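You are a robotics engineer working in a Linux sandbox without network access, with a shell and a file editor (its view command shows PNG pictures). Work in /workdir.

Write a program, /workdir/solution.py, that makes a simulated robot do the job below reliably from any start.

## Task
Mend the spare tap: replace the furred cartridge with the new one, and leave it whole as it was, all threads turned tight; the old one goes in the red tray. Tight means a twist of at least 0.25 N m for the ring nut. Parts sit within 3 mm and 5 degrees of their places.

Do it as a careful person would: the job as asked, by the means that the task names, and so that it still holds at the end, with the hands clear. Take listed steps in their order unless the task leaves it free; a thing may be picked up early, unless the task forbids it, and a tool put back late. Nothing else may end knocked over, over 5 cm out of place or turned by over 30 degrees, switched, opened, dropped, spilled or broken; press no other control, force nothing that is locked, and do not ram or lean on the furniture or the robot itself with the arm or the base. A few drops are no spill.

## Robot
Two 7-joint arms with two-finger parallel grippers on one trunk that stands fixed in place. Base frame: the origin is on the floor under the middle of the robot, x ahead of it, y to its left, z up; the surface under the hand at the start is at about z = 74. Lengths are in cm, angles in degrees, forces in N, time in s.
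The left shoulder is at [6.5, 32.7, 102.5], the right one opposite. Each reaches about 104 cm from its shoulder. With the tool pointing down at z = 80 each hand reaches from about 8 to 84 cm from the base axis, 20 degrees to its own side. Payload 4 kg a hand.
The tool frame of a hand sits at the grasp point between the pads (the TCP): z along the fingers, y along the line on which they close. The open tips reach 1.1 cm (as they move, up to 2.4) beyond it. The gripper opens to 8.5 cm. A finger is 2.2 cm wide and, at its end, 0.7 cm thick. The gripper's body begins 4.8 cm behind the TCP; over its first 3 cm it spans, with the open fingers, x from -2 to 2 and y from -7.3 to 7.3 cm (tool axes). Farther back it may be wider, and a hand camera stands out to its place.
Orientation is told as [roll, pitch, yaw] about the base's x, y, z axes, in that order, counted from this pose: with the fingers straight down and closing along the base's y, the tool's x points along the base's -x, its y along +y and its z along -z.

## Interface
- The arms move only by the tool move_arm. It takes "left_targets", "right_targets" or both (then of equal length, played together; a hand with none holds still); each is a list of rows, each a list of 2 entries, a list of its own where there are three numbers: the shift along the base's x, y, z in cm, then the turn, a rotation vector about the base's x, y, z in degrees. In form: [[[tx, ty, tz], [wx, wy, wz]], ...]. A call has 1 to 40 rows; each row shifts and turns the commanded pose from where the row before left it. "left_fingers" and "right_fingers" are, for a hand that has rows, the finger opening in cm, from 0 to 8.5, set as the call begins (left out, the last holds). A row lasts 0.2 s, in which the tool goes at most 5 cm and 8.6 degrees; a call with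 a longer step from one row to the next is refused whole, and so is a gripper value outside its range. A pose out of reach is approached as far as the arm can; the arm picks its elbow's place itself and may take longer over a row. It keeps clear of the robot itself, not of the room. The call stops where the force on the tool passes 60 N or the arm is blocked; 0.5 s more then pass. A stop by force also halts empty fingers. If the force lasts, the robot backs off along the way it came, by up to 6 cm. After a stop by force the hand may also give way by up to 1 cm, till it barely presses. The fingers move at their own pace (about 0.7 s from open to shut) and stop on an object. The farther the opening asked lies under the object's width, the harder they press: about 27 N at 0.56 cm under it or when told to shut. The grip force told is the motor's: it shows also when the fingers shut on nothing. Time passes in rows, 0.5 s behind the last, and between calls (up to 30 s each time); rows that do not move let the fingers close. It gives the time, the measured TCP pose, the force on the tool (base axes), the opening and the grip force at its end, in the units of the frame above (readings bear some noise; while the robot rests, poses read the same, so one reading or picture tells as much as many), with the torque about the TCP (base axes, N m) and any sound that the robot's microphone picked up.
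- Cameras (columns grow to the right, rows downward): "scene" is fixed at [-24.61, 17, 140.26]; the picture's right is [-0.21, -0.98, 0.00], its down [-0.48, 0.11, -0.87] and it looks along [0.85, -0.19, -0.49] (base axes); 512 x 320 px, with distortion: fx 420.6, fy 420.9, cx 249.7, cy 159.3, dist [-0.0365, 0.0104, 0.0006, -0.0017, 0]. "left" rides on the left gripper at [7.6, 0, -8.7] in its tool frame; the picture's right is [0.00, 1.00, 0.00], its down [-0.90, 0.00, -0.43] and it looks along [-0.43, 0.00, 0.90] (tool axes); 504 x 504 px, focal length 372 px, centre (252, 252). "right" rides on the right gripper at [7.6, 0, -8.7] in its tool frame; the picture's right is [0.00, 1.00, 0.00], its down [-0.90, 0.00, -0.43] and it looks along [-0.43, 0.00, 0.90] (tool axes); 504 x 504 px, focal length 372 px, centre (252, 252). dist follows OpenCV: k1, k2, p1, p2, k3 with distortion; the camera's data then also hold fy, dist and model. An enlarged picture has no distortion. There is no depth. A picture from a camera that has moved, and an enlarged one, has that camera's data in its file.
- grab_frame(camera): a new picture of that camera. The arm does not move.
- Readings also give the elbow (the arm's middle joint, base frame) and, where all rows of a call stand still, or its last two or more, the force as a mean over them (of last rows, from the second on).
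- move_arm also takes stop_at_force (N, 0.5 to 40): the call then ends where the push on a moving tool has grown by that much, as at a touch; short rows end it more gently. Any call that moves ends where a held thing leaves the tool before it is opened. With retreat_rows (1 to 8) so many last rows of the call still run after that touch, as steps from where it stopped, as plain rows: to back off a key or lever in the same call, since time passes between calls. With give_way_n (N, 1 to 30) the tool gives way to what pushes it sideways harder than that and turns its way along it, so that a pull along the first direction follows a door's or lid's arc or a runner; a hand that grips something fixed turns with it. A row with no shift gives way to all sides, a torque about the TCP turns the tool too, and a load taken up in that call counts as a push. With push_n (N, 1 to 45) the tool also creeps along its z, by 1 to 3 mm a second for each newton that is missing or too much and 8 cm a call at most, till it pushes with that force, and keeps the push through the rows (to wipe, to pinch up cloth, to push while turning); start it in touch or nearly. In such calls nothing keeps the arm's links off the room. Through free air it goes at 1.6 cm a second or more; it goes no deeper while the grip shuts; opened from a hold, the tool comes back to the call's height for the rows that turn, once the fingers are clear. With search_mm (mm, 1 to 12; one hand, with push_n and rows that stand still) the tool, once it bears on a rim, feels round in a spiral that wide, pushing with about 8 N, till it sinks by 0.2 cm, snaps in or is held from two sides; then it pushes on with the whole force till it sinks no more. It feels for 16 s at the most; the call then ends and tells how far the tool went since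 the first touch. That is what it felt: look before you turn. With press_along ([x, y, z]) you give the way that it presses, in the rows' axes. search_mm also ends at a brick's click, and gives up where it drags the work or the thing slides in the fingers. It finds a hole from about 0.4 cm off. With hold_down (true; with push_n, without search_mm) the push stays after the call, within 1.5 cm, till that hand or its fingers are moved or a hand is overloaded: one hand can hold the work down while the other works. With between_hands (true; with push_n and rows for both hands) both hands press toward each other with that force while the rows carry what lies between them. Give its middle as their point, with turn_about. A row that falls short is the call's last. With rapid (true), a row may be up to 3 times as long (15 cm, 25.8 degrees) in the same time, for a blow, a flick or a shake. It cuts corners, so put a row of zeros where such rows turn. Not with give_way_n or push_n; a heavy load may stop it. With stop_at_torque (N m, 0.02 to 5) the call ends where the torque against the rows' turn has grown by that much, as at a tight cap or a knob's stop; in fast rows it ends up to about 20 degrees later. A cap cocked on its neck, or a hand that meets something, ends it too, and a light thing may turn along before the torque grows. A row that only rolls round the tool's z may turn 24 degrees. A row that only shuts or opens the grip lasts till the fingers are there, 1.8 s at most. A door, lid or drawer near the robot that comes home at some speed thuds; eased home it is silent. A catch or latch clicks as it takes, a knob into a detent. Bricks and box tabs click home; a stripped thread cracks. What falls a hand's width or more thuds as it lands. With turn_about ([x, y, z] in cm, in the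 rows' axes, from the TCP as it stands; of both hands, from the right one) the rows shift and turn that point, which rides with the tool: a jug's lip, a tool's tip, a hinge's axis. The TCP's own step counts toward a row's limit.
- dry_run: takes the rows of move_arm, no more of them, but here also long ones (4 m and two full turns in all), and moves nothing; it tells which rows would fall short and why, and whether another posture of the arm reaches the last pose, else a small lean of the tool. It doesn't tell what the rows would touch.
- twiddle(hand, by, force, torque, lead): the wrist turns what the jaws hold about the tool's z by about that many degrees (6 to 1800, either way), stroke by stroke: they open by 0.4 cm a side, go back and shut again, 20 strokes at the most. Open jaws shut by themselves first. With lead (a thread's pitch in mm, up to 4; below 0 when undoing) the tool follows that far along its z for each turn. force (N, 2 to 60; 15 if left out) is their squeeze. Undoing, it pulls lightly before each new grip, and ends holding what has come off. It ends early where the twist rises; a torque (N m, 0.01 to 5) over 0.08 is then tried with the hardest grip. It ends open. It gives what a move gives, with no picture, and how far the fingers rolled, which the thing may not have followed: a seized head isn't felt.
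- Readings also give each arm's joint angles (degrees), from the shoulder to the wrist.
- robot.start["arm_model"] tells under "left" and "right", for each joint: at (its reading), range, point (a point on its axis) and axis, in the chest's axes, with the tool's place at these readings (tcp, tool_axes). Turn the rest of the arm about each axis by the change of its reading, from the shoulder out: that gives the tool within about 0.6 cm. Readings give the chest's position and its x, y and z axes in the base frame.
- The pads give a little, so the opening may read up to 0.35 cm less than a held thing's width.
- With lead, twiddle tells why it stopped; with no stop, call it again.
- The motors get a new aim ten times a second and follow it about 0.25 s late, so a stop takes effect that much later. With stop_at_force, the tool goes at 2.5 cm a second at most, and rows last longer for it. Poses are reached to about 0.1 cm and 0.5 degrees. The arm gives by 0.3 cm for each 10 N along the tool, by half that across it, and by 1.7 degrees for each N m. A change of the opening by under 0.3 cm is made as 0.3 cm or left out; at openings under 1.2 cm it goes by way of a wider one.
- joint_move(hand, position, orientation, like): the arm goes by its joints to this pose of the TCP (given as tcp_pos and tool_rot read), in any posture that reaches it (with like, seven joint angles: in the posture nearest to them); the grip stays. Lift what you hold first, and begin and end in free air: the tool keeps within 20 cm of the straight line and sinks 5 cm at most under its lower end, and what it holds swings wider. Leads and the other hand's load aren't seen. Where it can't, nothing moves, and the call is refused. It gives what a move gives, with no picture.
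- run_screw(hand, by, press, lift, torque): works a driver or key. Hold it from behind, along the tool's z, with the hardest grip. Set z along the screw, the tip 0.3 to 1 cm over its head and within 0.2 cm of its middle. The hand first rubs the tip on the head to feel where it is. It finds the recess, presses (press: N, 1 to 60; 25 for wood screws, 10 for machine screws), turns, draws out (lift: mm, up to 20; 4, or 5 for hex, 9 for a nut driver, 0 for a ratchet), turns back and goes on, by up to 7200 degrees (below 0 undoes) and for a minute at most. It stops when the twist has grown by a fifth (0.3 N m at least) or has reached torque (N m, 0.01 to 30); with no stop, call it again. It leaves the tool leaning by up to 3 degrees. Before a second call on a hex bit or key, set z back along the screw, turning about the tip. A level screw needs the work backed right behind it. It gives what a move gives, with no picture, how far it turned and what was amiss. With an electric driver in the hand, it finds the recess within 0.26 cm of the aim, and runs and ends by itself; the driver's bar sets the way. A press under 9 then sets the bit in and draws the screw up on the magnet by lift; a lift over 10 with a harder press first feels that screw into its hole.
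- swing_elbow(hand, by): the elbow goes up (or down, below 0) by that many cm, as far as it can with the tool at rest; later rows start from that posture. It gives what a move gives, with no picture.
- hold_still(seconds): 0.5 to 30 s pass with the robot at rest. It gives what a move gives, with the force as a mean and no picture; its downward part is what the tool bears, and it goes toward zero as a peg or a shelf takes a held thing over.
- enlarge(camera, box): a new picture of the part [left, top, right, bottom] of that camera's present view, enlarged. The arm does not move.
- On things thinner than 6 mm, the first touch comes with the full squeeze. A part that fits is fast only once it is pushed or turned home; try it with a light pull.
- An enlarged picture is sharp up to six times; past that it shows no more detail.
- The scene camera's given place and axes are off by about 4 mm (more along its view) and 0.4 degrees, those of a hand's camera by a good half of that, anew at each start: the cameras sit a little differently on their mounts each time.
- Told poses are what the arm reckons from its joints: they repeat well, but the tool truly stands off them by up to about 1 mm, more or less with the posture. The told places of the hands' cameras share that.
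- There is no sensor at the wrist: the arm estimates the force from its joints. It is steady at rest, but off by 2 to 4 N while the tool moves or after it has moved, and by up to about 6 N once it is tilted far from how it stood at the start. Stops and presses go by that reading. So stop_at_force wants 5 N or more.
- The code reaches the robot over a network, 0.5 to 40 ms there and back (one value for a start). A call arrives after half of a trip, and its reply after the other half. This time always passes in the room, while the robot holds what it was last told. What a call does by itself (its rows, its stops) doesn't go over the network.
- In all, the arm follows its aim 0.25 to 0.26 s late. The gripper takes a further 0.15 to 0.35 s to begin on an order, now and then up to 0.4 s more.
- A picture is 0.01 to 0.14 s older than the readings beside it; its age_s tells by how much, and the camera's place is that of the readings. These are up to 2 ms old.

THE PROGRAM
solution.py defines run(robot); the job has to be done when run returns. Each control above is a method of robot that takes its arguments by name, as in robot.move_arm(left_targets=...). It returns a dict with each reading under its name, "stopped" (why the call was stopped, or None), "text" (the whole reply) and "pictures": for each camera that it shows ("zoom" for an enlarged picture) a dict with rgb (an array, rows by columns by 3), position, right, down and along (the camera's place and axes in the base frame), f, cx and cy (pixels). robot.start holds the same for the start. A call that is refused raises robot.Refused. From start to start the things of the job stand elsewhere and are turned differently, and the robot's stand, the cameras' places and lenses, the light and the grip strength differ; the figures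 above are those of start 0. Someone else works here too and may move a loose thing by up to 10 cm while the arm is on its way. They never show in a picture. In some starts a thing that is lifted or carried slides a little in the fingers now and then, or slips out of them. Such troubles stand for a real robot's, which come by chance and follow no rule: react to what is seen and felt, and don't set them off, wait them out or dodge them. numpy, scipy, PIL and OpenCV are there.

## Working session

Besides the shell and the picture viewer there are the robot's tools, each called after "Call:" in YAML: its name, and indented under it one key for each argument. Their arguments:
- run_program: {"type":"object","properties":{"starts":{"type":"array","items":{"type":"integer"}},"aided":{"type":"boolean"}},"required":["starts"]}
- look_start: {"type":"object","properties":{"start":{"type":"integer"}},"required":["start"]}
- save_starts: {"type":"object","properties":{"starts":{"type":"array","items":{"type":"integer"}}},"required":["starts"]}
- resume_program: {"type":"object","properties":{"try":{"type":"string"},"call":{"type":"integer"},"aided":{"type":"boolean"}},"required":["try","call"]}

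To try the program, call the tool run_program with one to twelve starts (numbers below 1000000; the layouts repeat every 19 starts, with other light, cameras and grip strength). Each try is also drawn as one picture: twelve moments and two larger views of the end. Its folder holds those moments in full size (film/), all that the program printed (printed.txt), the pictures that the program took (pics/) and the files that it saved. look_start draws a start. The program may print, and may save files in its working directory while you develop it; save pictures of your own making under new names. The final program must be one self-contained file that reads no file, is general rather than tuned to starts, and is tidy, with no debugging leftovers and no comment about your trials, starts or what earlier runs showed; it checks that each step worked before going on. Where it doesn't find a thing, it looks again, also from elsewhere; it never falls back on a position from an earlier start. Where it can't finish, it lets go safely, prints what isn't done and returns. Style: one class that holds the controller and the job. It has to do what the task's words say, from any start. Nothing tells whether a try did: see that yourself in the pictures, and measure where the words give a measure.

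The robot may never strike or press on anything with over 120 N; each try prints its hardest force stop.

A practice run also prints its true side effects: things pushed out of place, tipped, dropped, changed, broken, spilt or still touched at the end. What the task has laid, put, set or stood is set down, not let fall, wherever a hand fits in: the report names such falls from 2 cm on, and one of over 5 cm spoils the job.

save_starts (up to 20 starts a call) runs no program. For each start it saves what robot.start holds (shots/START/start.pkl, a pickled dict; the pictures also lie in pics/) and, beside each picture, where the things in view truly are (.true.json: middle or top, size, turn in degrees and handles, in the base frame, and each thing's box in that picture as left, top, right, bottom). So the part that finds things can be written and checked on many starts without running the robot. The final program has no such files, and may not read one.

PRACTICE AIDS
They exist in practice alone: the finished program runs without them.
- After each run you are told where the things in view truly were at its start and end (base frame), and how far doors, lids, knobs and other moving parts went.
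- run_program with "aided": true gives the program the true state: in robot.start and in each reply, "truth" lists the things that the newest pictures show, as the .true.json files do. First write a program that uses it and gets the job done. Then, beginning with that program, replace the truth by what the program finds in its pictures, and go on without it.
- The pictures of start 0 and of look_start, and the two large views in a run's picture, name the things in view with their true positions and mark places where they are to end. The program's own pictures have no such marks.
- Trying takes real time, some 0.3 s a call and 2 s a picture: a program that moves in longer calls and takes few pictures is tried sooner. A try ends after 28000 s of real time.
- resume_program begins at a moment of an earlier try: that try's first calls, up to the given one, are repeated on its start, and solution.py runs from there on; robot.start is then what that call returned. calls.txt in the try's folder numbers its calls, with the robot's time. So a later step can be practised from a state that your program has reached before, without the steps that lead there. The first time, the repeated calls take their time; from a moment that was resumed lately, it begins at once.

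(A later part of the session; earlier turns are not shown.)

```bash
cd /workdir; python3 -c "
import json,pickle
for i in range(7,19):
    d={}
    for c in ['scene','left','right']:
        for t in json.load(open(f'shots/{i}/pics/000_{c}.true.json'))['things']:
            d.setdefault(t['name'],[t,''])[1]+=c[0]
    s=pickle.load(open(f'shots/{i}/start.pkl','rb'))
    print(i,s['left_tcp_pos'],s['right_tcp_pos'], s['pictures']['scene']['position'])
    for n,(t,c) in d.items(): print('   ',n,t.get('centre',t.get('top')),t.get('size'),t.get('yaw'),c, t if 'size' not in t else '')
print(s.keys())
"
```

```text
7 [43.22, 15.67, 109.69] [40.77, -21.3, 112.3] [-22.44  17.07 140.9 ]
    new cartridge [44.5, 3.3, 77.4] [3.5, 3.5, 6.8] 16.0 slr 
    ring nut [43.9, -7.0, 83.3] [5.1, 5.1, 3.3] -45.0 slr 
    tap lever [41.4, -9.5, 87.4] [4.2, 11.2, 4.1] -45.0 slr 
    red tray [33.0, -7.0, 74.4] [9.4, 7.9] -165.0 ssllrr 
    blue caramel jar [58.8, -26.8, 76.2] [5.1, 5.1, 4.3] -45.0 slr 
    mixer tap leaflet [74.9, 11.8, 87.3] [42.0, 19.3, 26.5] -43.0 slr 
    striped tea towel [48.7, 57.1, 100.8] None None slr {'name': 'striped tea towel', 'centre': [48.7, 57.1, 100.8], 'corners': [[37.7, 69.5, 111.6], [36.1, 68.1, 110.9], [58.7, 45.5, 95.6], [61.6, 45.7, 94.8]], 'top_z': 113.1, 'own_corners': [[61.2, 45.9, 88.7], [38.8, 68.1, 87.4], [36.9, 68.0, 89.9], [58.5, 45.8, 88.7]], 'lies_open': 0.06, 'box': [-11, 128, 11, 192]}
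    red jam jar [65.8, -19.7, 76.2] [5.1, 5.1, 4.3] -45.0 slr 
8 [41.66, 19.66, 115.03] [46.96, -27.37, 108.58] [-50.58  22.89 164.2 ]
    new cartridge [42.0, -9.2, 77.4] [3.5, 3.5, 6.8] -30.0 slr 
    ring nut [43.9, 0.1, 83.3] [5.1, 5.1, 3.3] -45.0 slr 
    tap lever [41.4, -2.4, 87.4] [4.2, 11.2, 4.1] -45.0 slr 
    red tray [62.3, 4.3, 74.4] [9.4, 7.9] -45.0 slr 
    blue caramel jar [58.8, -19.7, 76.2] [5.1, 5.1, 4.3] -45.0 slr 
    brown carton left bottom flap [66.4, -31.9, 74.8] None None slr {'name': 'brown carton left bottom flap', 'centre': [66.4, -31.9, 74.8], 'handles': [[65.9, -35.7, 74.9]], 'moves': 'turns', 'axis': [0.71, -0.71, 0.03], 'pivot': [69.1, -29.2, 74.8], 'now': 0.0, 'shut_open': [90.0, 0.0], 'box': [289, 154, 302, 174]}
    red jam jar [65.8, -12.7, 76.2] [5.1, 5.1, 4.3] -45.0 slr 
    brown carton front bottom flap [68.2, -34.3, 74.2] None None slr {'name': 'brown carton front bottom flap', 'centre': [68.2, -34.3, 74.2], 'handles': [[63.7, -34.0, 74.2]], 'moves': 'turns', 'axis': [-0.71, 0.71, 0.0], 'pivot': [70.9, -31.6, 74.2], 'now': 0.0, 'shut_open': [90.0, 0.0]}
    brown carton left wall [72.5, -25.7, 74.8] None None slr {'name': 'brown carton left wall', 'centre': [72.5, -25.7, 74.8], 'moves': 'turns', 'axis': [-0.71, -0.71, 0.0], 'pivot': [77.8, -31.1, 74.9], 'now': 2.0, 'shut_open': [90.0, 0.0], 'box': [265, 143, 303, 170]}
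    brown carton [74.7, -27.9, 74.2] [21.0, 10.6, 0.4] -45.0 slr 
9 [43.64, 14.4, 112.77] [42.49, -17.61, 114.34] [ 87.54 -43.01 158.39]
    new cartridge [60.3, -3.7, 77.4] [3.5, 3.5, 6.8] 85.0 slr 
    ring nut [46.0, -3.9, 83.3] [5.1, 5.1, 3.3] 0.0 slr 
    tap lever [46.0, -7.4, 87.4] [4.2, 11.2, 4.1] 0.0 slr 
    red tray [43.3, 4.8, 74.4] [9.4, 7.9] -176.0 ssllrr 
    mixer tap leaflet [53.7, 24.8, 87.3] [42.0, 19.3, 26.5] -8.0 slr 
10 [35.44, 12.54, 115.08] [41.52, -19.78, 116.59] [ 99.57 -41.02 157.  ]
    new cartridge [56.0, -12.9, 77.4] [3.5, 3.5, 6.8] 113.0 slr 
    ring nut [46.0, -3.9, 83.3] [5.1, 5.1, 3.3] 0.0 slr 
    tap lever [46.0, -7.4, 87.4] [4.2, 11.2, 4.1] 0.0 slr 
    red tray [56.0, 12.1, 74.4] [9.4, 7.9] 0.0 slr 
    mixer tap leaflet [53.5, 31.5, 87.3] [42.0, 19.3, 26.5] 0.0 slr 
11 [37.25, 5.53, 116.29] [48.51, -38.67, 108.82] [ 70.13 -91.46 183.43]
    new cartridge [41.6, -17.2, 77.4] [3.5, 3.5, 6.8] -113.0 slr 
    ring nut [43.9, -7.0, 83.3] [5.1, 5.1, 3.3] -45.0 slr 
    tap lever [41.4, -9.5, 87.4] [4.2, 11.2, 4.1] -45.0 slr 
    red tray [55.7, -7.5, 74.4] [9.4, 7.9] 81.0 slr 
    blue caramel jar [58.8, -26.8, 76.2] [5.1, 5.1, 4.3] -45.0 slr 
    brown carton left bottom flap [66.3, -39.0, 74.8] None None slr {'name': 'brown carton left bottom flap', 'centre': [66.3, -39.0, 74.8], 'handles': [[65.9, -42.8, 74.9]], 'moves': 'turns', 'axis': [0.71, -0.71, 0.03], 'pivot': [69.1, -36.3, 74.8], 'now': 0.0, 'shut_open': [90.0, 0.0], 'box': [266, 291, 314, 327]}
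    brown carton front bottom flap [68.2, -41.4, 74.2] None None slr {'name': 'brown carton front bottom flap', 'centre': [68.2, -41.4, 74.2], 'handles': [[63.7, -41.1, 74.2]], 'moves': 'turns', 'axis': [-0.71, 0.71, 0.0], 'pivot': [70.9, -38.7, 74.2], 'now': 0.0, 'shut_open': [90.0, 0.0], 'box': [265, 304, 281, 327]}
    red jam jar [65.8, -19.7, 76.2] [5.1, 5.1, 4.3] -45.0 slr 
    brown carton left wall [72.5, -32.8, 74.8] None None slr {'name': 'brown carton left wall', 'centre': [72.5, -32.8, 74.8], 'moves': 'turns', 'axis': [-0.71, -0.71, 0.0], 'pivot': [77.8, -38.1, 74.9], 'now': 2.0, 'shut_open': [90.0, 0.0], 'box': [288, 275, 350, 327]}
    brown carton [74.7, -34.9, 74.2] [21.0, 10.6, 0.4] -45.0 slr 
12 [39.89, 22.95, 112.0] [43.57, -14.78, 108.58] [ 82.04 -57.93 145.48]
    new cartridge [62.0, 14.1, 77.4] [3.5, 3.5, 6.8] 159.0 slr 
    ring nut [47.4, 3.6, 83.3] [5.1, 5.1, 3.3] -45.0 slr 
    tap lever [45.0, 1.1, 87.4] [4.2, 11.2, 4.1] -45.0 slr 
    red tray [60.0, 0.1, 74.4] [9.4, 7.9] -150.0 ssllrr 
    blue caramel jar [62.3, -16.2, 76.2] [5.1, 5.1, 4.3] -45.0 slr 
    red jam jar [69.4, -9.1, 76.2] [5.1, 5.1, 4.3] -45.0 slr 
    brown carton left bottom flap [69.9, -28.4, 74.8] None None slr {'name': 'brown carton left bottom flap', 'centre': [69.9, -28.4, 74.8], 'handles': [[69.5, -32.2, 74.9]], 'moves': 'turns', 'axis': [0.71, -0.71, 0.03], 'pivot': [72.6, -25.7, 74.8], 'now': 0.0, 'shut_open': [90.0, 0.0]}
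13 [44.42, 12.03, 107.68] [42.3, -34.11, 107.68] [ 84.2  -64.78 150.89]
    new cartridge [33.8, -6.6, 77.4] [3.5, 3.5, 6.8] -63.0 slr 
    ring nut [43.9, -7.0, 83.3] [5.1, 5.1, 3.3] -45.0 slr 
    tap lever [41.4, -9.5, 87.4] [4.2, 11.2, 4.1] -45.0 slr 
    red tray [56.4, -8.9, 74.4] [9.4, 7.9] -4.0 ssllrr 
    blue caramel jar [58.8, -26.8, 76.2] [5.1, 5.1, 4.3] -45.0 slr 
    mixer tap leaflet [75.4, 12.4, 87.3] [42.0, 19.3, 26.5] -40.0 slr 
    brown carton left bottom flap [66.3, -39.0, 74.8] None None slr {'name': 'brown carton left bottom flap', 'centre': [66.3, -39.0, 74.8], 'handles': [[65.9, -42.8, 74.9]], 'moves': 'turns', 'axis': [0.71, -0.71, 0.03], 'pivot': [69.1, -36.3, 74.8], 'now': 0.0, 'shut_open': [90.0, 0.0]}
    red jam jar [65.8, -19.7, 76.2] [5.1, 5.1, 4.3] -45.0 slr 
    brown carton front bottom flap [68.2, -41.4, 74.2] None None slr {'name': 'brown carton front bottom flap', 'centre': [68.2, -41.4, 74.2], 'handles': [[63.7, -41.1, 74.2]], 'moves': 'turns', 'axis': [-0.71, 0.71, 0.0], 'pivot': [70.9, -38.7, 74.2], 'now': 0.0, 'shut_open': [90.0, 0.0]}
    brown carton left wall [72.5, -32.8, 74.8] None None slr {'name': 'brown carton left wall', 'centre': [72.5, -32.8, 74.8], 'moves': 'turns', 'axis': [-0.71, -0.71, 0.0], 'pivot': [77.8, -38.1, 74.9], 'now': 2.0, 'shut_open': [90.0, 0.0]}
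14 [42.58, 17.46, 109.41] [41.45, -19.87, 113.07] [ 99.34 -30.16 155.42]
    new cartridge [60.4, 8.5, 77.4] [3.5, 3.5, 6.8] -79.0 slr 
    ring nut [46.0, -3.9, 83.3] [5.1, 5.1, 3.3] 0.0 slr 
    tap lever [46.0, -7.4, 87.4] [4.2, 11.2, 4.1] 0.0 slr 
    red tray [46.7, 5.9, 74.4] [9.4, 7.9] -15.0 ssllrr 
    mixer tap leaflet [53.3, 24.5, 87.3] [42.0, 19.3, 26.5] 2.0 slr 
15 [53.92, 6.5, 107.17] [45.44, -37.69, 112.35] [ -1.74 -15.9  160.49]
    new cartridge [51.0, -19.8, 77.4] [3.5, 3.5, 6.8] 3.0 slr 
    ring nut [43.9, -7.0, 83.3] [5.1, 5.1, 3.3] -45.0 slr 
    tap lever [41.4, -9.5, 87.4] [4.2, 11.2, 4.1] -45.0 slr 
    red tray [62.3, -2.8, 74.4] [9.4, 7.9] -45.0 ssllrr 
    mixer tap leaflet [73.9, 12.4, 87.3] [42.0, 19.3, 26.5] -41.0 slr 
    blue caramel jar [58.8, -26.8, 76.2] [5.1, 5.1, 4.3] -45.0 slr 
    red jam jar [65.8, -19.7, 76.2] [5.1, 5.1, 4.3] -45.0 slr 
    brown carton left bottom flap [66.3, -39.0, 74.8] None None slr {'name': 'brown carton left bottom flap', 'centre': [66.3, -39.0, 74.8], 'handles': [[65.9, -42.8, 74.9]], 'moves': 'turns', 'axis': [0.71, -0.71, 0.03], 'pivot': [69.1, -36.3, 74.8], 'now': 0.0, 'shut_open': [90.0, 0.0], 'box': [313, 150, 345, 180]}
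    brown carton front bottom flap [68.2, -41.4, 74.2] None None slr {'name': 'brown carton front bottom flap', 'centre': [68.2, -41.4, 74.2], 'handles': [[63.7, -41.1, 74.2]], 'moves': 'turns', 'axis': [-0.71, 0.71, 0.0], 'pivot': [70.9, -38.7, 74.2], 'now': 0.0, 'shut_open': [90.0, 0.0], 'box': [314, 164, 348, 181]}
16 [44.14, 13.01, 112.83] [41.93, -18.87, 108.33] [ 68.97 -65.83 148.58]
    new cartridge [53.3, -14.3, 77.4] [3.5, 3.5, 6.8] -101.0 slr 
    ring nut [43.9, 0.1, 83.3] [5.1, 5.1, 3.3] -45.0 slr 
    tap lever [41.4, -2.4, 87.4] [4.2, 11.2, 4.1] -45.0 slr 
    red tray [54.9, 0.2, 74.4] [9.4, 7.9] -96.0 ssllrr 
    blue caramel jar [58.8, -19.7, 76.2] [5.1, 5.1, 4.3] -45.0 slr 
    red jam jar [65.8, -12.7, 76.2] [5.1, 5.1, 4.3] -45.0 slr 
    brown carton left bottom flap [66.4, -31.9, 74.8] None None slr {'name': 'brown carton left bottom flap', 'centre': [66.4, -31.9, 74.8], 'handles': [[65.9, -35.7, 74.9]], 'moves': 'turns', 'axis': [0.71, -0.71, 0.03], 'pivot': [69.1, -29.2, 74.8], 'now': 0.0, 'shut_open': [90.0, 0.0]}
    mixer tap leaflet [76.0, 20.8, 87.3] [42.0, 19.3, 26.5] -45.0 slr 
17 [48.81, 23.73, 107.17] [35.3, -13.07, 115.54] [ 69.06 -85.9  180.16]
    new cartridge [37.6, 0.3, 77.4] [3.5, 3.5, 6.8] -169.0 slr 
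    ring nut [51.0, 0.1, 83.3] [5.1, 5.1, 3.3] -45.0 slr 
    tap lever [48.5, -2.4, 87.4] [4.2, 11.2, 4.1] -45.0 slr 
    red tray [63.8, -6.0, 74.4] [9.4, 7.9] 128.0 slr 
    mixer tap leaflet [74.0, 12.0, 87.3] [42.0, 19.3, 26.5] -46.0 slr 
    striped tea towel [55.7, 64.2, 100.8] None None slr {'name': 'striped tea towel', 'centre': [55.7, 64.2, 100.8], 'corners': [[44.8, 76.6, 111.6], [43.2, 75.1, 110.9], [65.8, 52.6, 95.6], [68.7, 52.8, 94.8]], 'top_z': 113.1, 'own_corners': [[68.3, 53.0, 88.7], [45.9, 75.1, 87.4], [44.0, 75.1, 89.9], [65.5, 52.8, 88.7]], 'lies_open': 0.06, 'box': [296, -8, 354, 77]}
18 [44.7, 10.87, 109.69] [46.51, -28.23, 107.42] [ 72.06 -49.19 162.81]
    new cartridge [44.4, -10.0, 77.4] [3.5, 3.5, 6.8] -149.0 slr 
    ring nut [43.9, 0.1, 83.3] [5.1, 5.1, 3.3] -45.0 slr 
    tap lever [41.4, -2.4, 87.4] [4.2, 11.2, 4.1] -45.0 slr 
    red tray [54.8, -3.3, 74.4] [9.4, 7.9] -127.0 ssllrr 
    blue caramel jar [58.8, -19.7, 76.2] [5.1, 5.1, 4.3] -45.0 slr 
    brown carton left bottom flap [66.4, -31.9, 74.8] None None slr {'name': 'brown carton left bottom flap', 'centre': [66.4, -31.9, 74.8], 'handles': [[65.9, -35.7, 74.9]], 'moves': 'turns', 'axis': [0.71, -0.71, 0.03], 'pivot': [69.1, -29.2, 74.8], 'now': 0.0, 'shut_open': [90.0, 0.0]}
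    mixer tap leaflet [72.1, 16.4, 87.3] [42.0, 19.3, 26.5] -40.0 slr 
    red jam jar [65.8, -12.7, 76.2] [5.1, 5.1, 4.3] -45.0 slr 
    brown carton front bottom flap [68.2, -34.3, 74.2] None None slr {'name': 'brown carton front bottom flap', 'centre': [68.2, -34.3, 74.2], 'handles': [[63.7, -34.0, 74.2]], 'moves': 'turns', 'axis': [-0.71, 0.71, 0.0], 'pivot': [70.9, -31.6, 74.2], 'now': 0.0, 'shut_open': [90.0, 0.0]}
    brown carton left wall [72.5, -25.7, 74.8] None None slr {'name': 'brown carton left wall', 'centre': [72.5, -25.7, 74.8], 'moves': 'turns', 'axis': [-0.71, -0.71, 0.0], 'pivot': [77.8, -31.1, 74.9], 'now': 2.0, 'shut_open': [90.0, 0.0], 'box': [296, 320, 322, 327]}
    brown carton [74.7, -27.9, 74.2] [21.0, 10.6, 0.4] -45.0 slr 
dict_keys(['stopped', 'text', 't', 'left_tcp_pos', 'left_tool_rot', 'left_wrist_force', 'left_moment', 'left_finger_gap', 'left_gripper_force', 'left_joint angles', 'left_elbow', 'right_tcp_pos', 'right_tool_rot', 'right_wrist_force', 'right_moment', 'right_finger_gap', 'right_gripper_force', 'right_joint angles', 'right_elbow', 'chest position', 'chest axes', 'pictures', 'arm_model'])
```

```bash
cd /workdir; cat > solution.py <<'E'
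import numpy as np, cv2
def run(robot):
    def sv(n,p):
        cv2.imwrite(n+'.png',p['rgb'][...,::-1])
    r=robot.enlarge(camera='scene',box=[280,70,490,270]); sv('board',r['pictures']['zoom']); print(r['text'], {k:v for k,v in r['pictures']['zoom'].items() if k!='rgb'}, r['pictures']['zoom']['rgb'].shape)
    for i,b in enumerate([[300,80,370,150],[345,105,415,175],[400,130,480,210],[280,135,350,205],[320,155,390,225],[370,175,440,245],[200,185,290,275]]):
        r=robot.enlarge(camera='scene',box=b); sv('b%d'%i,r['pictures']['zoom'])
    print(robot.start.get('truth'))
    print([m for m in dir(robot) if not m.startswith('_')])
E
```

```text
(no output)
```

Call:
run_program:
  starts: [2]
  aided: true

```text
start 2: the program ran to its end; ended at 0 s after 8 calls; force stops 0; side effects: none; picture: runs/002_start2/film.png
truly, at the start (base frame, cm): new cartridge middle [57.7, 5.3, 77.4], turned 125.0 degrees; ring nut middle [51.0, 0.1, 83.3], turned -45.0 degrees; tap lever middle [48.5, -2.4, 87.4], turned -45.0 degrees; red tray top [69.4, 4.3, 74.4], turned -45.0 degrees
truly, at the end (base frame, cm): new cartridge middle [57.7, 5.3, 77.4], turned 125.0 degrees; ring nut middle [51.0, 0.1, 83.3], turned -45.0 degrees; tap lever middle [48.5, -2.4, 87.4], turned -45.0 degrees; red tray top [69.4, 4.3, 74.4], turned -45.0 degrees
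1.58 times; it has an f, cx and cy of its own {'position': array([ 54.61, -69.51, 144.07]), 'right': array([0.999 , 0.0443, 0.    ]), 'down': array([ 0.0244, -0.551 , -0.8341]), 'along': array([-0.0369,  0.8333, -0.5515]), 'f': 663.6, 'cx': 86.9, 'cy': 142.9, 'age_s': 0.077} (320, 512, 3)
[{'name': 'new cartridge', 'centre': [57.7, 5.3, 77.4], 'size': [3.5, 3.5, 6.8], 'yaw': 125.0, 'tilt': 0, 'foot_top_z': [74.0, 80.8]}, {'name': 'ring nut', 'centre': [51.0, 0.1, 83.3], 'size': [5.1, 5.1, 3.3], 'yaw': -45.0, 'tilt': 0, 'foot_top_z': [81.7, 85.0]}, {'name': 'tap lever', 'centre': [48.5, -2.4, 87.4], 'size': [4.2, 11.2, 4.1], 'yaw': -45.0, 'tilt': 0, 'foot_top_z': [85.4, 89.5]}, {'name': 'red tray', 'top': [69.4, 4.3, 74.4], 'size': [9.4, 7.9], 'yaw': -45.0}]
['Refused', 'start']
```

```bash
cd /workdir; ls -R runs/002_start2 | head -60; cat runs/002_start2/calls.txt
```

```text
runs/002_start2:
b0.png
b1.png
b2.png
b3.png
b4.png
b5.png
b6.png
board.png
calls.txt
film
film.png
pics
printed.txt
solution.py

runs/002_start2/film:
00_0s.png
01_0s.png
02_0s.png
03_0s.png
04_0s.png
05_0s.png
06_0s.png
07_0s.png
08_0s.png
09_0s.png
10_0s.png
11_0s.png

runs/002_start2/pics:
000_left.json
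000_left.png
000_right.json
000_right.png
000_scene.json
000_scene.png
001_zoom.json
001_zoom.png
002_zoom.json
002_zoom.png
003_zoom.json
003_zoom.png
004_zoom.json
004_zoom.png
005_zoom.json
005_zoom.png
006_zoom.json
006_zoom.png
007_zoom.json
007_zoom.png
008_zoom.json
008_zoom.png
1 0.0 s enlarge
2 0.1 s enlarge
3 0.1 s enlarge
4 0.1 s enlarge
5 0.1 s enlarge
6 0.2 s enlarge
7 0.2 s enlarge
8 0.2 s enlarge
```

```bash
cd /workdir; python3 -c "
import cv2,numpy as np
g=[cv2.imread(f'runs/002_start2/{n}.png') for n in ['board','b0','b1','b2','b3','b4','b5','b6']]
g.append(g[0]*0)
cv2.imwrite('tmp/a.png',np.vstack([np.hstack(g[r*3:r*3+3]) for r in range(3)]))
"
```

```text
(no output)
```

View /workdir/tmp/a.png

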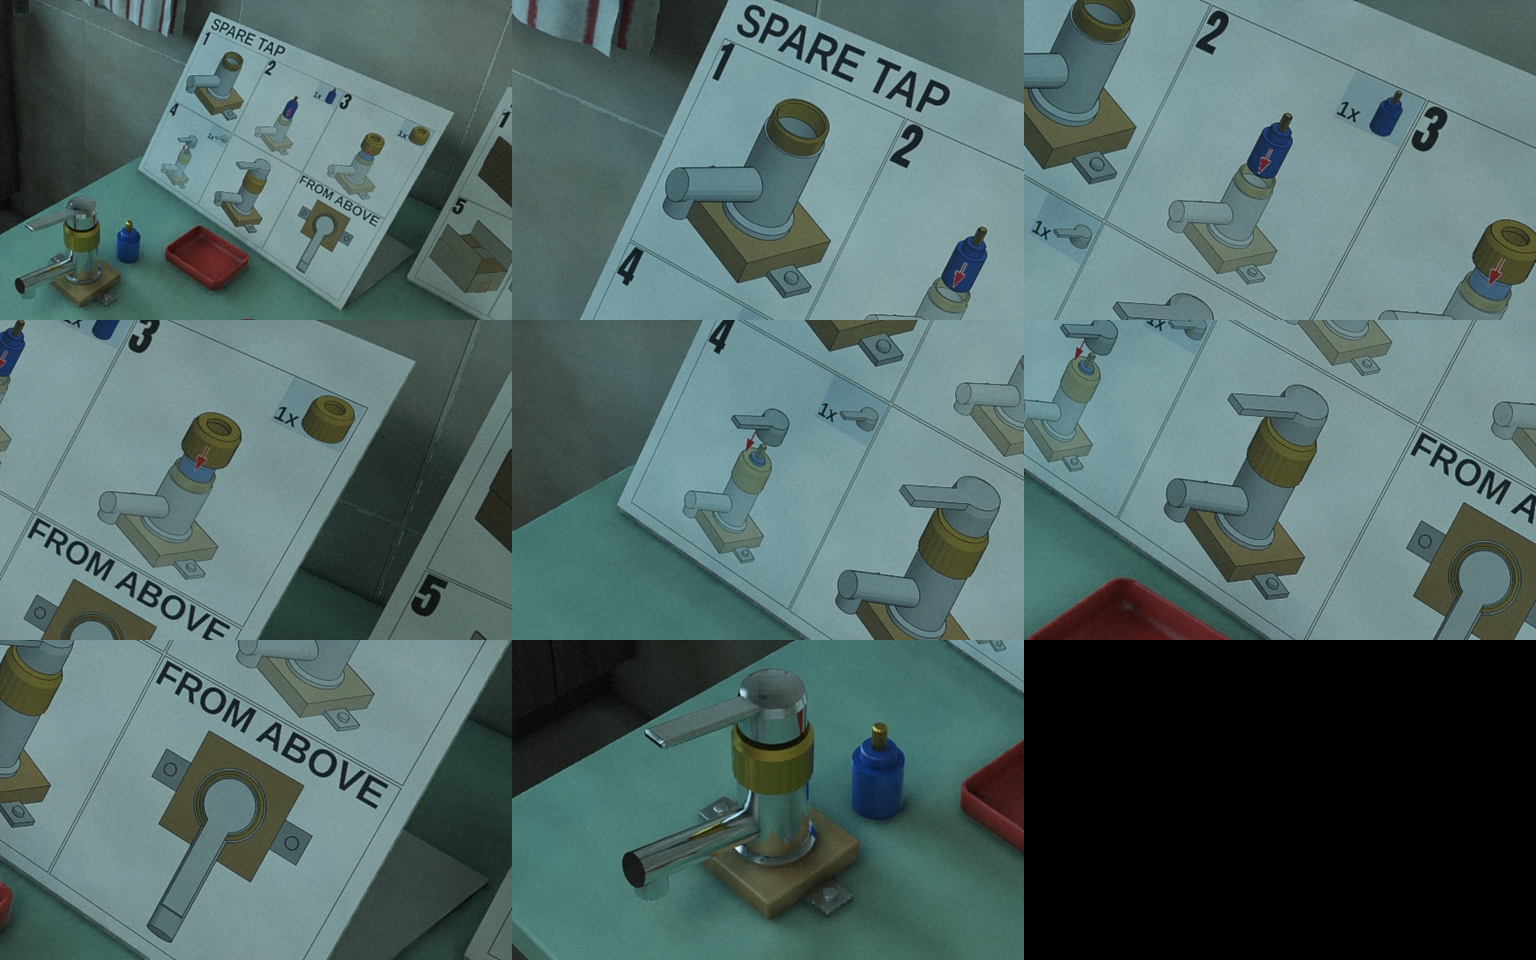

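```bash
cd /workdir; mkdir -p dev; cat > dev/base.py <<'E'
import numpy as np, cv2, time, pickle
from scipy.spatial.transform import Rotation as Rot
R0=np.diag([-1.,1,-1])
def rpy2R(r): return Rot.from_euler('xyz',r,degrees=True).as_matrix()@R0
def R2rpy(R): return Rot.from_matrix(R@R0.T).as_euler('xyz',degrees=True)
def yawR(y,tilt=0): return Rot.from_euler('z',y,degrees=True).as_matrix()@Rot.from_euler('y',tilt,degrees=True).as_matrix()@R0
class D:
    def __init__(s,robot):
        s.robot=robot; s.r=robot.start; s.n=0
    def pos(s,h): return np.array(s.r[h+'_tcp_pos'])
    def R(s,h): return rpy2R(s.r[h+'_tool_rot'])
    def show(s,h,tag=''):
        r=s.r
        print(tag,'t',r['t'],r[h+'_tcp_pos'],r[h+'_tool_rot'],'F',r[h+'_wrist_force'],'M',r[h+'_moment'],'gap',r[h+'_finger_gap'],r[h+'_gripper_force'],'J',r[h+'_joint angles'],'stop',r['stopped'])
        ex=[l for l in r['text'].split('\n') if not l.startswith(('t:','left_','right_','chest'))]
        if ex: print('   >>',' | '.join(ex))
    def call(s,name,h=None,**k):
        t=time.time()
        r=getattr(s.robot,name)(**k)
        if 'left_tcp_pos' in r: s.r=r
        s.last=r
        if h: s.show(h,name)
        return r
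    def rows(s,h,rows,f=None,**k):
        a={h+'_targets':[[list(map(float,t)),list(map(float,w))] for t,w in rows]}
        if f is not None: a[h+'_fingers']=f
        return s.call('move_arm',h,**a,**k)
    def go(s,h,p,R=None,f=None,step=3.,still=1,**k):
        d=np.array(p,float)-s.pos(h)
        w=np.zeros(3) if R is None else Rot.from_matrix(R@s.R(h).T).as_rotvec(degrees=True)
        n=int(max(1,np.ceil(np.linalg.norm(d)/step),np.ceil(np.linalg.norm(w)/8)))
        return s.rows(h,[(d/n,w/n)]*n+[([0,0,0],[0,0,0])]*still,f,**k)
    def by(s,h,d,w=(0,0,0),n=1,f=None,still=0,**k):
        return s.rows(h,[(np.array(d)/n,np.array(w)/n)]*n+[([0,0,0],[0,0,0])]*still,f,**k)
    def grip(s,h,f): return s.by(h,[0,0,0],f=f,still=2)
    def save(s,name,p):
        cv2.imwrite(name+'.png',p['rgb'][...,::-1]); pickle.dump((dict(p),{k:v for k,v in s.r.items() if k not in('pictures',)}),open(name+'.pkl','wb'))
    def snap(s,cam,name):
        r=s.robot.grab_frame(camera=cam); s.save(name,r['pictures'][cam]); return r['pictures'][cam]
    def zoom(s,cam,name,P,half):
        c=s.robot.grab_frame(camera=cam)['pictures'][cam]
        d=np.array(P)-c['position']; z=d@c['along']; u=c['cx']+c['f']*d@c['right']/z; v=c['cy']+c['f']*d@c['down']/z
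        hh=half*c['f']/z
        H,W=c['rgb'].shape[:2]
        b=[max(0,u-hh*W/H),max(0,v-hh),min(W,u+hh*W/H),min(H,v+hh)]
        r=s.robot.enlarge(camera=cam,box=[int(x) for x in b]); s.save(name,r['pictures']['zoom']); return r['pictures']['zoom']
    def truth(s,r=None):
        for t in (r or s.r).get('truth',[]): print('    T',t)
E
cat > dev/mk.sh <<'E'
#!/bin/bash
cat /workdir/dev/base.py - > /workdir/solution.py
E
chmod +x dev/mk.sh
cat > dev/mont.py <<'E'
import sys,cv2,numpy as np,os
cols=int(sys.argv[1]); S=int(sys.argv[2])
g=[]
for n in sys.argv[3:]:
    im=cv2.imread(n); k=S/im.shape[1]; im=cv2.resize(im,None,fx=k,fy=k,interpolation=cv2.INTER_AREA if k<1 else cv2.INTER_CUBIC)
    cv2.putText(im,os.path.basename(n)[:-4],(4,14),0,0.45,(0,255,255),1); g.append(im)
H=max(i.shape[0] for i in g); g=[cv2.copyMakeBorder(i,0,H-i.shape[0],0,S-i.shape[1],0) for i in g]
while len(g)%cols: g.append(g[0]*0)
cv2.imwrite('/workdir/tmp/a.png',np.vstack([np.hstack(g[r:r+cols]) for r in range(0,len(g),cols)]))
E
dev/mk.sh <<'E'
def run(robot):
    d=D(robot); h='right'
    T=np.array([51.0,0.1,0]); 
    t=time.time()
    r=d.go('left',[35,35,115]); print(time.time()-t, list(r['pictures']), r['text'])
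    t=time.time(); r['pictures']['left']['rgb'].shape; print(time.time()-t)
    d.go(h,[51,0.1,98],yawR(45)); d.snap(h,'v0'); d.zoom(h,'z0',[51,0.1,85],7); d.truth()
    d.go(h,[57.7,5.3,92],yawR(135)); d.snap(h,'v1'); d.zoom(h,'z1',[57.7,5.3,77.4],4.5)
    d.go(h,[51,0.1,100],yawR(135))
    d.go(h,[55,-4,95],yawR(135,-45)); d.snap(h,'v2'); d.zoom(h,'z2',[51,0.1,84],7);d.zoom(h,'z3',[57.7,5.3,77.4],4.5)
E
```

```text
(no output)
```

Call:
run_program:
  starts: [2]
  aided: true

```text
start 2: the program crashed; ended at 3 s after 1 calls; force stops 0; side effects: none; picture: runs/003_start2/film.png
truly, at the start (base frame, cm): new cartridge middle [57.7, 5.3, 77.4], turned 125.0 degrees; ring nut middle [51.0, 0.1, 83.3], turned -45.0 degrees; tap lever middle [48.5, -2.4, 87.4], turned -45.0 degrees; red tray top [69.4, 4.3, 74.4], turned -45.0 degrees
truly, at the end (base frame, cm): new cartridge middle [57.7, 5.3, 77.4], turned 125.0 degrees; ring nut middle [51.0, 0.1, 83.3], turned -45.0 degrees; tap lever middle [48.5, -2.4, 87.4], turned -45.0 degrees; red tray top [69.4, 4.3, 74.4], turned -45.0 degrees; striped tea towel middle [55.7, 64.2, 100.8], its own corners [[68.3, 53.0, 88.7], [45.9, 75.1, 87.4], [44.0, 75.1, 89.9], [65.5, 52.8, 88.7]], 6% lying open
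move_arm t 3.4 [34.92, 35.02, 115.02] [0.0, -0.1, 0.0] F [1.0, -1.3, -0.1] M [0.22, 0.26, 0.02] gap 8.53 0.0 J [-93.3, 12.5, -104.3, 89.1, 12.1, 93.9, 169.5] stop None
   >> left joints allow a turn about the tool's z of: [50.0, -360.0]
1.7127718925476074 [] t: 3.4
left_tcp_pos: [34.92, 35.02, 115.02]
left_tool_rot: [0.0, -0.1, 0.0]
left_wrist_force: [1.0, -1.3, -0.1]
left_moment: [0.22, 0.26, 0.02]
left_finger_gap: 8.53
left_gripper_force: 0.0
left_joint angles: [-93.3, 12.5, -104.3, 89.1, 12.1, 93.9, 169.5]
left_elbow: [4.21, 41.4, 143.72]
right_tcp_pos: [34.58, -14.83, 117.89]
right_tool_rot: [0.0, 0.0, -0.1]
right_wrist_force: [0.5, 0.0, -0.2]
right_moment: [-0.1, 0.08, 0.01]
right_finger_gap: 8.53
right_gripper_force: 0.1
right_joint angles: [31.5, 3.8, -0.8, 78.2, 0.0, 98.0, 147.7]
right_elbow: [8.59, -32.0, 144.49]
left joints allow a turn about the tool's z of: [50.0, -360.0]
chest position: [0.01, -0.01, 102.48]
chest axes: [[1.0, 0.0, 0.0], [0.0, 1.0, 0.0], [0.0, 0.0, 1.0]]
Traceback (most recent call last):
  File "solution.py", line 54, in run
    t=time.time(); r['pictures']['left']['rgb'].shape; print(time.time()-t)
                   ~~~~~~~~~~~~~^^^^^^^^
KeyError: 'left'
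```

```bash
cd /workdir; dev/mk.sh <<'E'
def run(robot):
    d=D(robot); h='right'
    r=d.go('left',[35,35,115])
    d.go(h,[51,0.1,98],yawR(45)); d.snap(h,'v0'); d.zoom(h,'z0',[51,0.1,85],7); d.truth()
    d.go(h,[57.7,5.3,96],yawR(135)); d.snap(h,'v1'); d.zoom(h,'z1',[57.7,5.3,77.4],4.5)
    d.go(h,[51,0.1,100],yawR(135))
    d.go(h,[55,-4,95],yawR(135,-45)); d.snap(h,'v2'); d.zoom(h,'z2',[51,0.1,84],7);d.zoom(h,'z3',[57.7,5.3,77.4],4.5)
E
python3 -c "
import pickle
for i in range(19):
    s=pickle.load(open(f'shots/{i}/start.pkl','rb'))
    print(i,s['left_joint angles'],s['right_joint angles'])
"
```

```text
0 [122.1, -29.8, 73.1, 93.2, 28.6, 95.4, 131.6] [38.5, 12.3, -1.5, 73.9, 0.3, 93.8, 140.0]
1 [37.2, 8.7, 0.7, 77.1, -0.1, 94.2, 143.5] [-29.2, 22.0, -54.9, 82.3, 18.0, 84.9, 154.7]
2 [-10.1, 16.2, -45.0, 81.2, 11.4, 87.2, 145.6] [31.5, 3.8, -0.8, 78.2, 0.1, 98.0, 147.7]
3 [-10.5, 12.9, -40.2, 83.1, 8.3, 87.0, 150.5] [12.9, 5.4, -22.9, 80.5, 2.1, 94.5, 144.6]
4 [-10.3, 11.1, -37.4, 82.8, 6.8, 88.4, 153.4] [-3.4, 15.2, -36.6, 78.8, 9.0, 89.0, 147.6]
5 [1.2, 16.5, -34.3, 72.5, 9.2, 93.7, 146.2] [-16.9, 10.2, -42.2, 87.4, 6.9, 85.0, 154.7]
6 [9.0, 15.2, -22.9, 74.4, 5.9, 91.4, 149.1] [-25.8, 21.4, -66.8, 87.7, 19.6, 83.8, 138.4]
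7 [-0.3, 16.5, -34.7, 80.8, 9.3, 85.6, 146.1] [-25.6, 13.5, -56.7, 83.2, 11.2, 89.3, 149.5]
8 [-15.5, 13.8, -47.9, 76.2, 10.2, 94.3, 149.1] [-29.6, 21.9, -55.2, 81.7, 17.9, 85.6, 154.9]
9 [1.9, 17.7, -35.2, 73.6, 10.1, 91.7, 144.4] [-3.2, 14.1, -35.2, 75.1, 8.1, 93.3, 149.3]
10 [14.7, 7.2, -23.3, 80.2, 2.8, 93.1, 142.4] [-14.5, 13.6, -46.9, 73.3, 10.0, 97.2, 149.6]
11 [43.0, 14.2, 2.6, 68.6, -0.7, 97.1, 139.4] [28.5, 20.3, 53.4, 81.0, -16.2, 86.8, -155.9]
12 [-41.8, 20.1, -81.3, 85.8, 20.0, 90.8, 141.5] [-3.7, 19.0, -41.9, 81.3, 12.6, 84.4, 142.1]
13 [7.7, 20.1, -30.4, 79.2, 10.1, 83.4, 142.1] [118.9, -39.8, 75.8, 94.4, 38.7, 95.5, 137.2]
14 [-19.7, 20.9, -61.5, 83.2, 18.3, 86.5, 138.6] [-20.1, 14.5, -53.4, 80.2, 11.6, 90.9, 147.8]
15 [20.1, 35.1, -19.1, 54.6, 10.9, 91.9, 144.5] [37.3, 15.9, 60.8, 80.9, -13.8, 91.2, -157.8]
16 [6.4, 18.8, -31.8, 71.6, 9.8, 92.2, 143.6] [-25.5, 21.5, -67.2, 86.6, 19.9, 85.0, 138.0]
17 [-24.9, 28.3, -61.1, 79.2, 24.7, 86.6, 145.4] [23.9, 6.0, -11.7, 80.2, 1.3, 93.9, 144.5]
18 [16.1, 19.6, -20.2, 74.5, 6.7, 87.0, 144.4] [-31.0, 21.0, -54.1, 84.5, 17.0, 83.1, 156.6]
```

Call:
run_program:
  starts: [2]
  aided: true

```text
start 2: the program ran to its end; ended at 10 s after 16 calls; force stops 0; side effects: none; picture: runs/004_start2/film.png
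truly, at the start (base frame, cm): new cartridge middle [57.7, 5.3, 77.4], turned 125.0 degrees; ring nut middle [51.0, 0.1, 83.3], turned -45.0 degrees; tap lever middle [48.5, -2.4, 87.4], turned -45.0 degrees; red tray top [69.4, 4.3, 74.4], turned -45.0 degrees
truly, at the end (base frame, cm): new cartridge middle [57.7, 5.3, 77.4], turned 125.0 degrees; ring nut middle [51.0, 0.1, 83.3], turned -45.0 degrees; tap lever middle [48.5, -2.4, 87.4], turned -45.0 degrees; red tray top [69.4, 4.3, 74.4], turned -45.0 degrees; red tray middle [69.4, 4.3, 75.1], turned -45.0 degrees; red jam jar middle [72.9, -12.7, 76.2], turned -45.0 degrees; blue caramel jar middle [65.8, -19.7, 76.2], turned -45.0 degrees; mixer tap leaflet middle [80.7, 17.6, 87.3], turned -50.0 degrees; striped tea towel middle [55.7, 64.2, 100.8], its own corners [[68.3, 53.0, 88.7], [45.9, 75.1, 87.4], [44.0, 75.1, 89.9], [65.5, 52.8, 88.7]], 6% lying open; brown carton left wall middle [79.6, -25.7, 74.8], turned to 2.0 degrees (shut 90.0, open 0.0)
truly, parts that move: brown carton left wall turns from 90 (shut) to 0 (open) degrees: 2 at the start, 2 to 2 on the way, 2 at the end
'yaw': -45.0, 'tilt': 0, 'foot_top_z': [81.7, 85.0]}
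    T {'name': 'tap lever', 'centre': [48.5, -2.4, 87.4], 'size': [4.2, 11.2, 4.1], 'yaw': -45.0, 'tilt': 0, 'foot_top_z': [85.4, 89.5]}
    T {'name': 'red tray', 'top': [69.4, 4.3, 74.4], 'size': [9.4, 7.9], 'yaw': -45.0}
    T {'name': 'red tray', 'centre': [69.4, 4.3, 75.1], 'size': [10.0, 8.5, 2.2], 'yaw': -45.0, 'tilt': 0, 'foot_top_z': [74.0, 76.2]}
    T {'name': 'blue caramel jar', 'centre': [65.8, -19.7, 76.2], 'size': [5.1, 5.1, 4.3], 'yaw': -45.0, 'tilt': 0, 'foot_top_z': [74.0, 78.3]}
    T {'name': 'red jam jar', 'centre': [72.9, -12.7, 76.2], 'size': [5.1, 5.1, 4.3], 'yaw': -45.0, 'tilt': 0, 'foot_top_z': [74.0, 78.3]}
    T {'name': 'mixer tap leaflet', 'centre': [80.7, 17.6, 87.3], 'size': [42.0, 19.3, 26.5], 'yaw': -50.0, 'tilt': 0, 'foot_top_z': [74.0, 100.5]}
    T {'name': 'striped tea towel', 'centre': [55.7, 64.2, 100.8], 'corners': [[44.8, 76.6, 111.6], [43.2, 75.1, 110.9], [65.8, 52.6, 95.6], [68.7, 52.8, 94.8]], 'top_z': 113.1, 'own_corners': [[68.3, 53.0, 88.7], [45.9, 75.1, 87.4], [44.0, 75.1, 89.9], [65.5, 52.8, 88.7]], 'lies_open': 0.06}
    T {'name': 'brown carton left wall', 'centre': [79.6, -25.7, 74.8], 'moves': 'turns', 'axis': [-0.71, -0.71, 0.0], 'pivot': [84.9, -31.1, 74.9], 'now': 2.0, 'shut_open': [90.0, 0.0]}
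move_arm t 8.4 [52.83, 1.54, 97.36] [-0.1, -0.1, 70.8] F [-1.1, -1.2, -1.0] M [0.25, -0.25, -0.02] gap 8.53 0.1 J [13.0, 76.0, -113.9, 59.5, 89.5, 117.4, 175.3] stop None
   >> right hand out of reach, approached as far as the arm can: row 4 (row 4: joint 6, 7 at its end (1 is at the shoulder); short by 0.5 cm and 4.0 degrees) | right joints allow a turn about the tool's z of: [350.0, 0.0]
move_arm t 9.2 [52.72, 1.54, 97.38] [-0.1, -0.1, 71.4] F [-0.6, -1.7, -1.1] M [0.38, -0.17, -0.02] gap 8.53 0.1 J [13.0, 75.9, -113.8, 59.7, 89.4, 117.4, 175.5] stop None
   >> right hand out of reach, approached as far as the arm can: row 1 (row 1: joint 6, 7 at its end (1 is at the shoulder); short by 0.3 cm and 7.0 degrees) | right joints allow a turn about the tool's z of: [350.0, 0.0]
move_arm t 9.9 [52.74, 1.44, 97.38] [0.0, -0.6, 71.4] F [-1.0, -1.7, -1.6] M [0.36, -0.15, 0.0] gap 8.53 0.1 J [12.5, 76.1, -114.2, 60.4, 89.2, 117.1, 175.3] stop None
   >> right hand out of reach, approached as far as the arm can: row 1 (row 1: joint 6, 7 at its end (1 is at the shoulder); short by 0.5 cm and 7.0 degrees) | right joints allow a turn about the tool's z of: [350.0, 0.0]
```

```bash
cd /workdir; dev/mk.sh <<'E'
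def run(robot):
    d=D(robot); h='right'
    r=d.go('left',[35,35,115])
    d.go(h,[51,0.1,98],yawR(-45)); d.snap(h,'v0'); d.zoom(h,'z0',[51,0.1,85],7)
    d.go(h,[51,0.1,98],yawR(-135)); d.snap(h,'v1'); d.zoom(h,'z1',[51,0.1,85],7)
    d.go(h,[60,3,94],yawR(-225)); d.snap(h,'v2'); d.zoom(h,'z2',[57.7,5.3,77.4],4.5)
    d.go(h,[57,-6,96],yawR(-225))
    d.go(h,[60,-9,88],yawR(-225,-45)); d.snap(h,'v3'); d.zoom(h,'z3',[51,0.1,84],7);d.zoom(h,'z4',[57.7,5.3,77.4],4.5)
E
```

```text
(no output)
```

Call:
run_program:
  starts: [2]

```text
start 2: the program ran to its end; ended at 16 s after 20 calls; force stops 0; side effects: none; picture: runs/005_start2/film.png
truly, at the start (base frame, cm): new cartridge middle [57.7, 5.3, 77.4], turned 125.0 degrees; ring nut middle [51.0, 0.1, 83.3], turned -45.0 degrees; tap lever middle [48.5, -2.4, 87.4], turned -45.0 degrees; red tray top [69.4, 4.3, 74.4], turned -45.0 degrees
truly, at the end (base frame, cm): new cartridge middle [57.7, 5.3, 77.4], turned 125.0 degrees; ring nut middle [51.0, 0.1, 83.3], turned -45.0 degrees; tap lever middle [48.5, -2.4, 87.4], turned -45.0 degrees; furred cartridge middle [51.0, 0.1, 83.8], turned -45.0 degrees; red tray top [69.4, 4.3, 74.4], turned -45.0 degrees; blue caramel jar middle [65.8, -19.7, 76.2], turned -45.0 degrees; red jam jar middle [72.9, -12.7, 76.2], turned -45.0 degrees; red tray middle [69.4, 4.3, 75.1], turned -45.0 degrees; brown carton left wall middle [79.6, -25.7, 74.8], turned to 2.0 degrees (shut 90.0, open 0.0); brown carton left top flap middle [85.8, -19.6, 74.8], turned to 0.0 degrees (shut 90.0, open 0.0); brown carton middle [81.7, -27.9, 74.2], turned -45.0 degrees; mixer tap leaflet middle [80.7, 17.6, 87.3], turned -50.0 degrees; striped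 tea towel middle [55.7, 64.2, 100.8], its own corners [[68.3, 53.0, 88.7], [45.9, 75.1, 87.4], [44.0, 75.1, 89.9], [65.5, 52.8, 88.7]], 6% lying open
truly, parts that move: brown carton left wall turns from 90 (shut) to 0 (open) degrees: 2 at the start, 2 to 2 on the way, 2 at the end; brown carton left top flap turns from 90 (shut) to 0 (open) degrees: 0 at the start, 0 to 0 on the way, 0 at the end
move_arm t 3.4 [34.92, 35.02, 115.02] [0.0, -0.1, 0.0] F [1.0, -1.3, -0.1] M [0.22, 0.26, 0.02] gap 8.53 0.0 J [-93.3, 12.5, -104.3, 89.1, 12.1, 93.9, 169.5] stop None
   >> left joints allow a turn about the tool's z of: [50.0, -360.0]
move_arm t 6.1 [50.97, 0.1, 97.94] [0.0, -0.2, -45.1] F [-0.3, 0.3, -0.2] M [-0.04, -0.08, 0.09] gap 8.53 0.0 J [39.3, 36.8, 5.8, 66.7, -3.3, 76.6, 101.0] stop None
   >> right joints allow a turn about the tool's z of: [310.0, -100.0]
move_arm t 9.3 [50.99, 0.1, 98.11] [-0.1, 0.2, -134.9] F [-0.6, -2.0, -1.2] M [0.41, -0.12, -0.02] gap 8.53 0.1 J [49.3, 37.7, 25.7, 67.2, -15.9, 78.2, 20.0] stop None
   >> right joints allow a turn about the tool's z of: [220.0, -190.0]
move_arm t 12.5 [60.01, 2.98, 93.99] [0.3, 0.0, 135.1] F [-0.9, 0.0, -0.1] M [-0.07, -0.24, -0.03] gap 8.53 0.1 J [46.9, 56.3, 43.1, 42.8, -34.5, 90.0, -64.0] stop None
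   >> right joints allow a turn about the tool's z of: [120.0, -260.0]
move_arm t 14.1 [56.97, -6.01, 96.04] [-0.3, 0.0, 134.8] F [-0.3, 0.3, -1.2] M [0.05, -0.07, 0.0] gap 8.53 0.0 J [48.5, 44.4, 44.5, 65.3, -29.9, 80.8, -53.5] stop None
   >> right joints allow a turn about the tool's z of: [140.0, -270.0]
move_arm t 16.0 [60.0, -9.03, 88.0] [0.0, -44.8, 135.0] F [0.0, -2.3, -1.1] M [0.48, 0.03, -0.09] gap 8.53 0.1 J [12.9, 69.9, 23.4, 34.8, -54.2, 110.1, -46.8] stop None
   >> right joints allow a turn about the tool's z of: [130.0, -230.0]
```

```bash
cd /workdir; r=$(ls -d runs/* | tail -1); python3 dev/mont.py 3 504 $r/v?.png $r/z?.png
```

```text
(no output)
```

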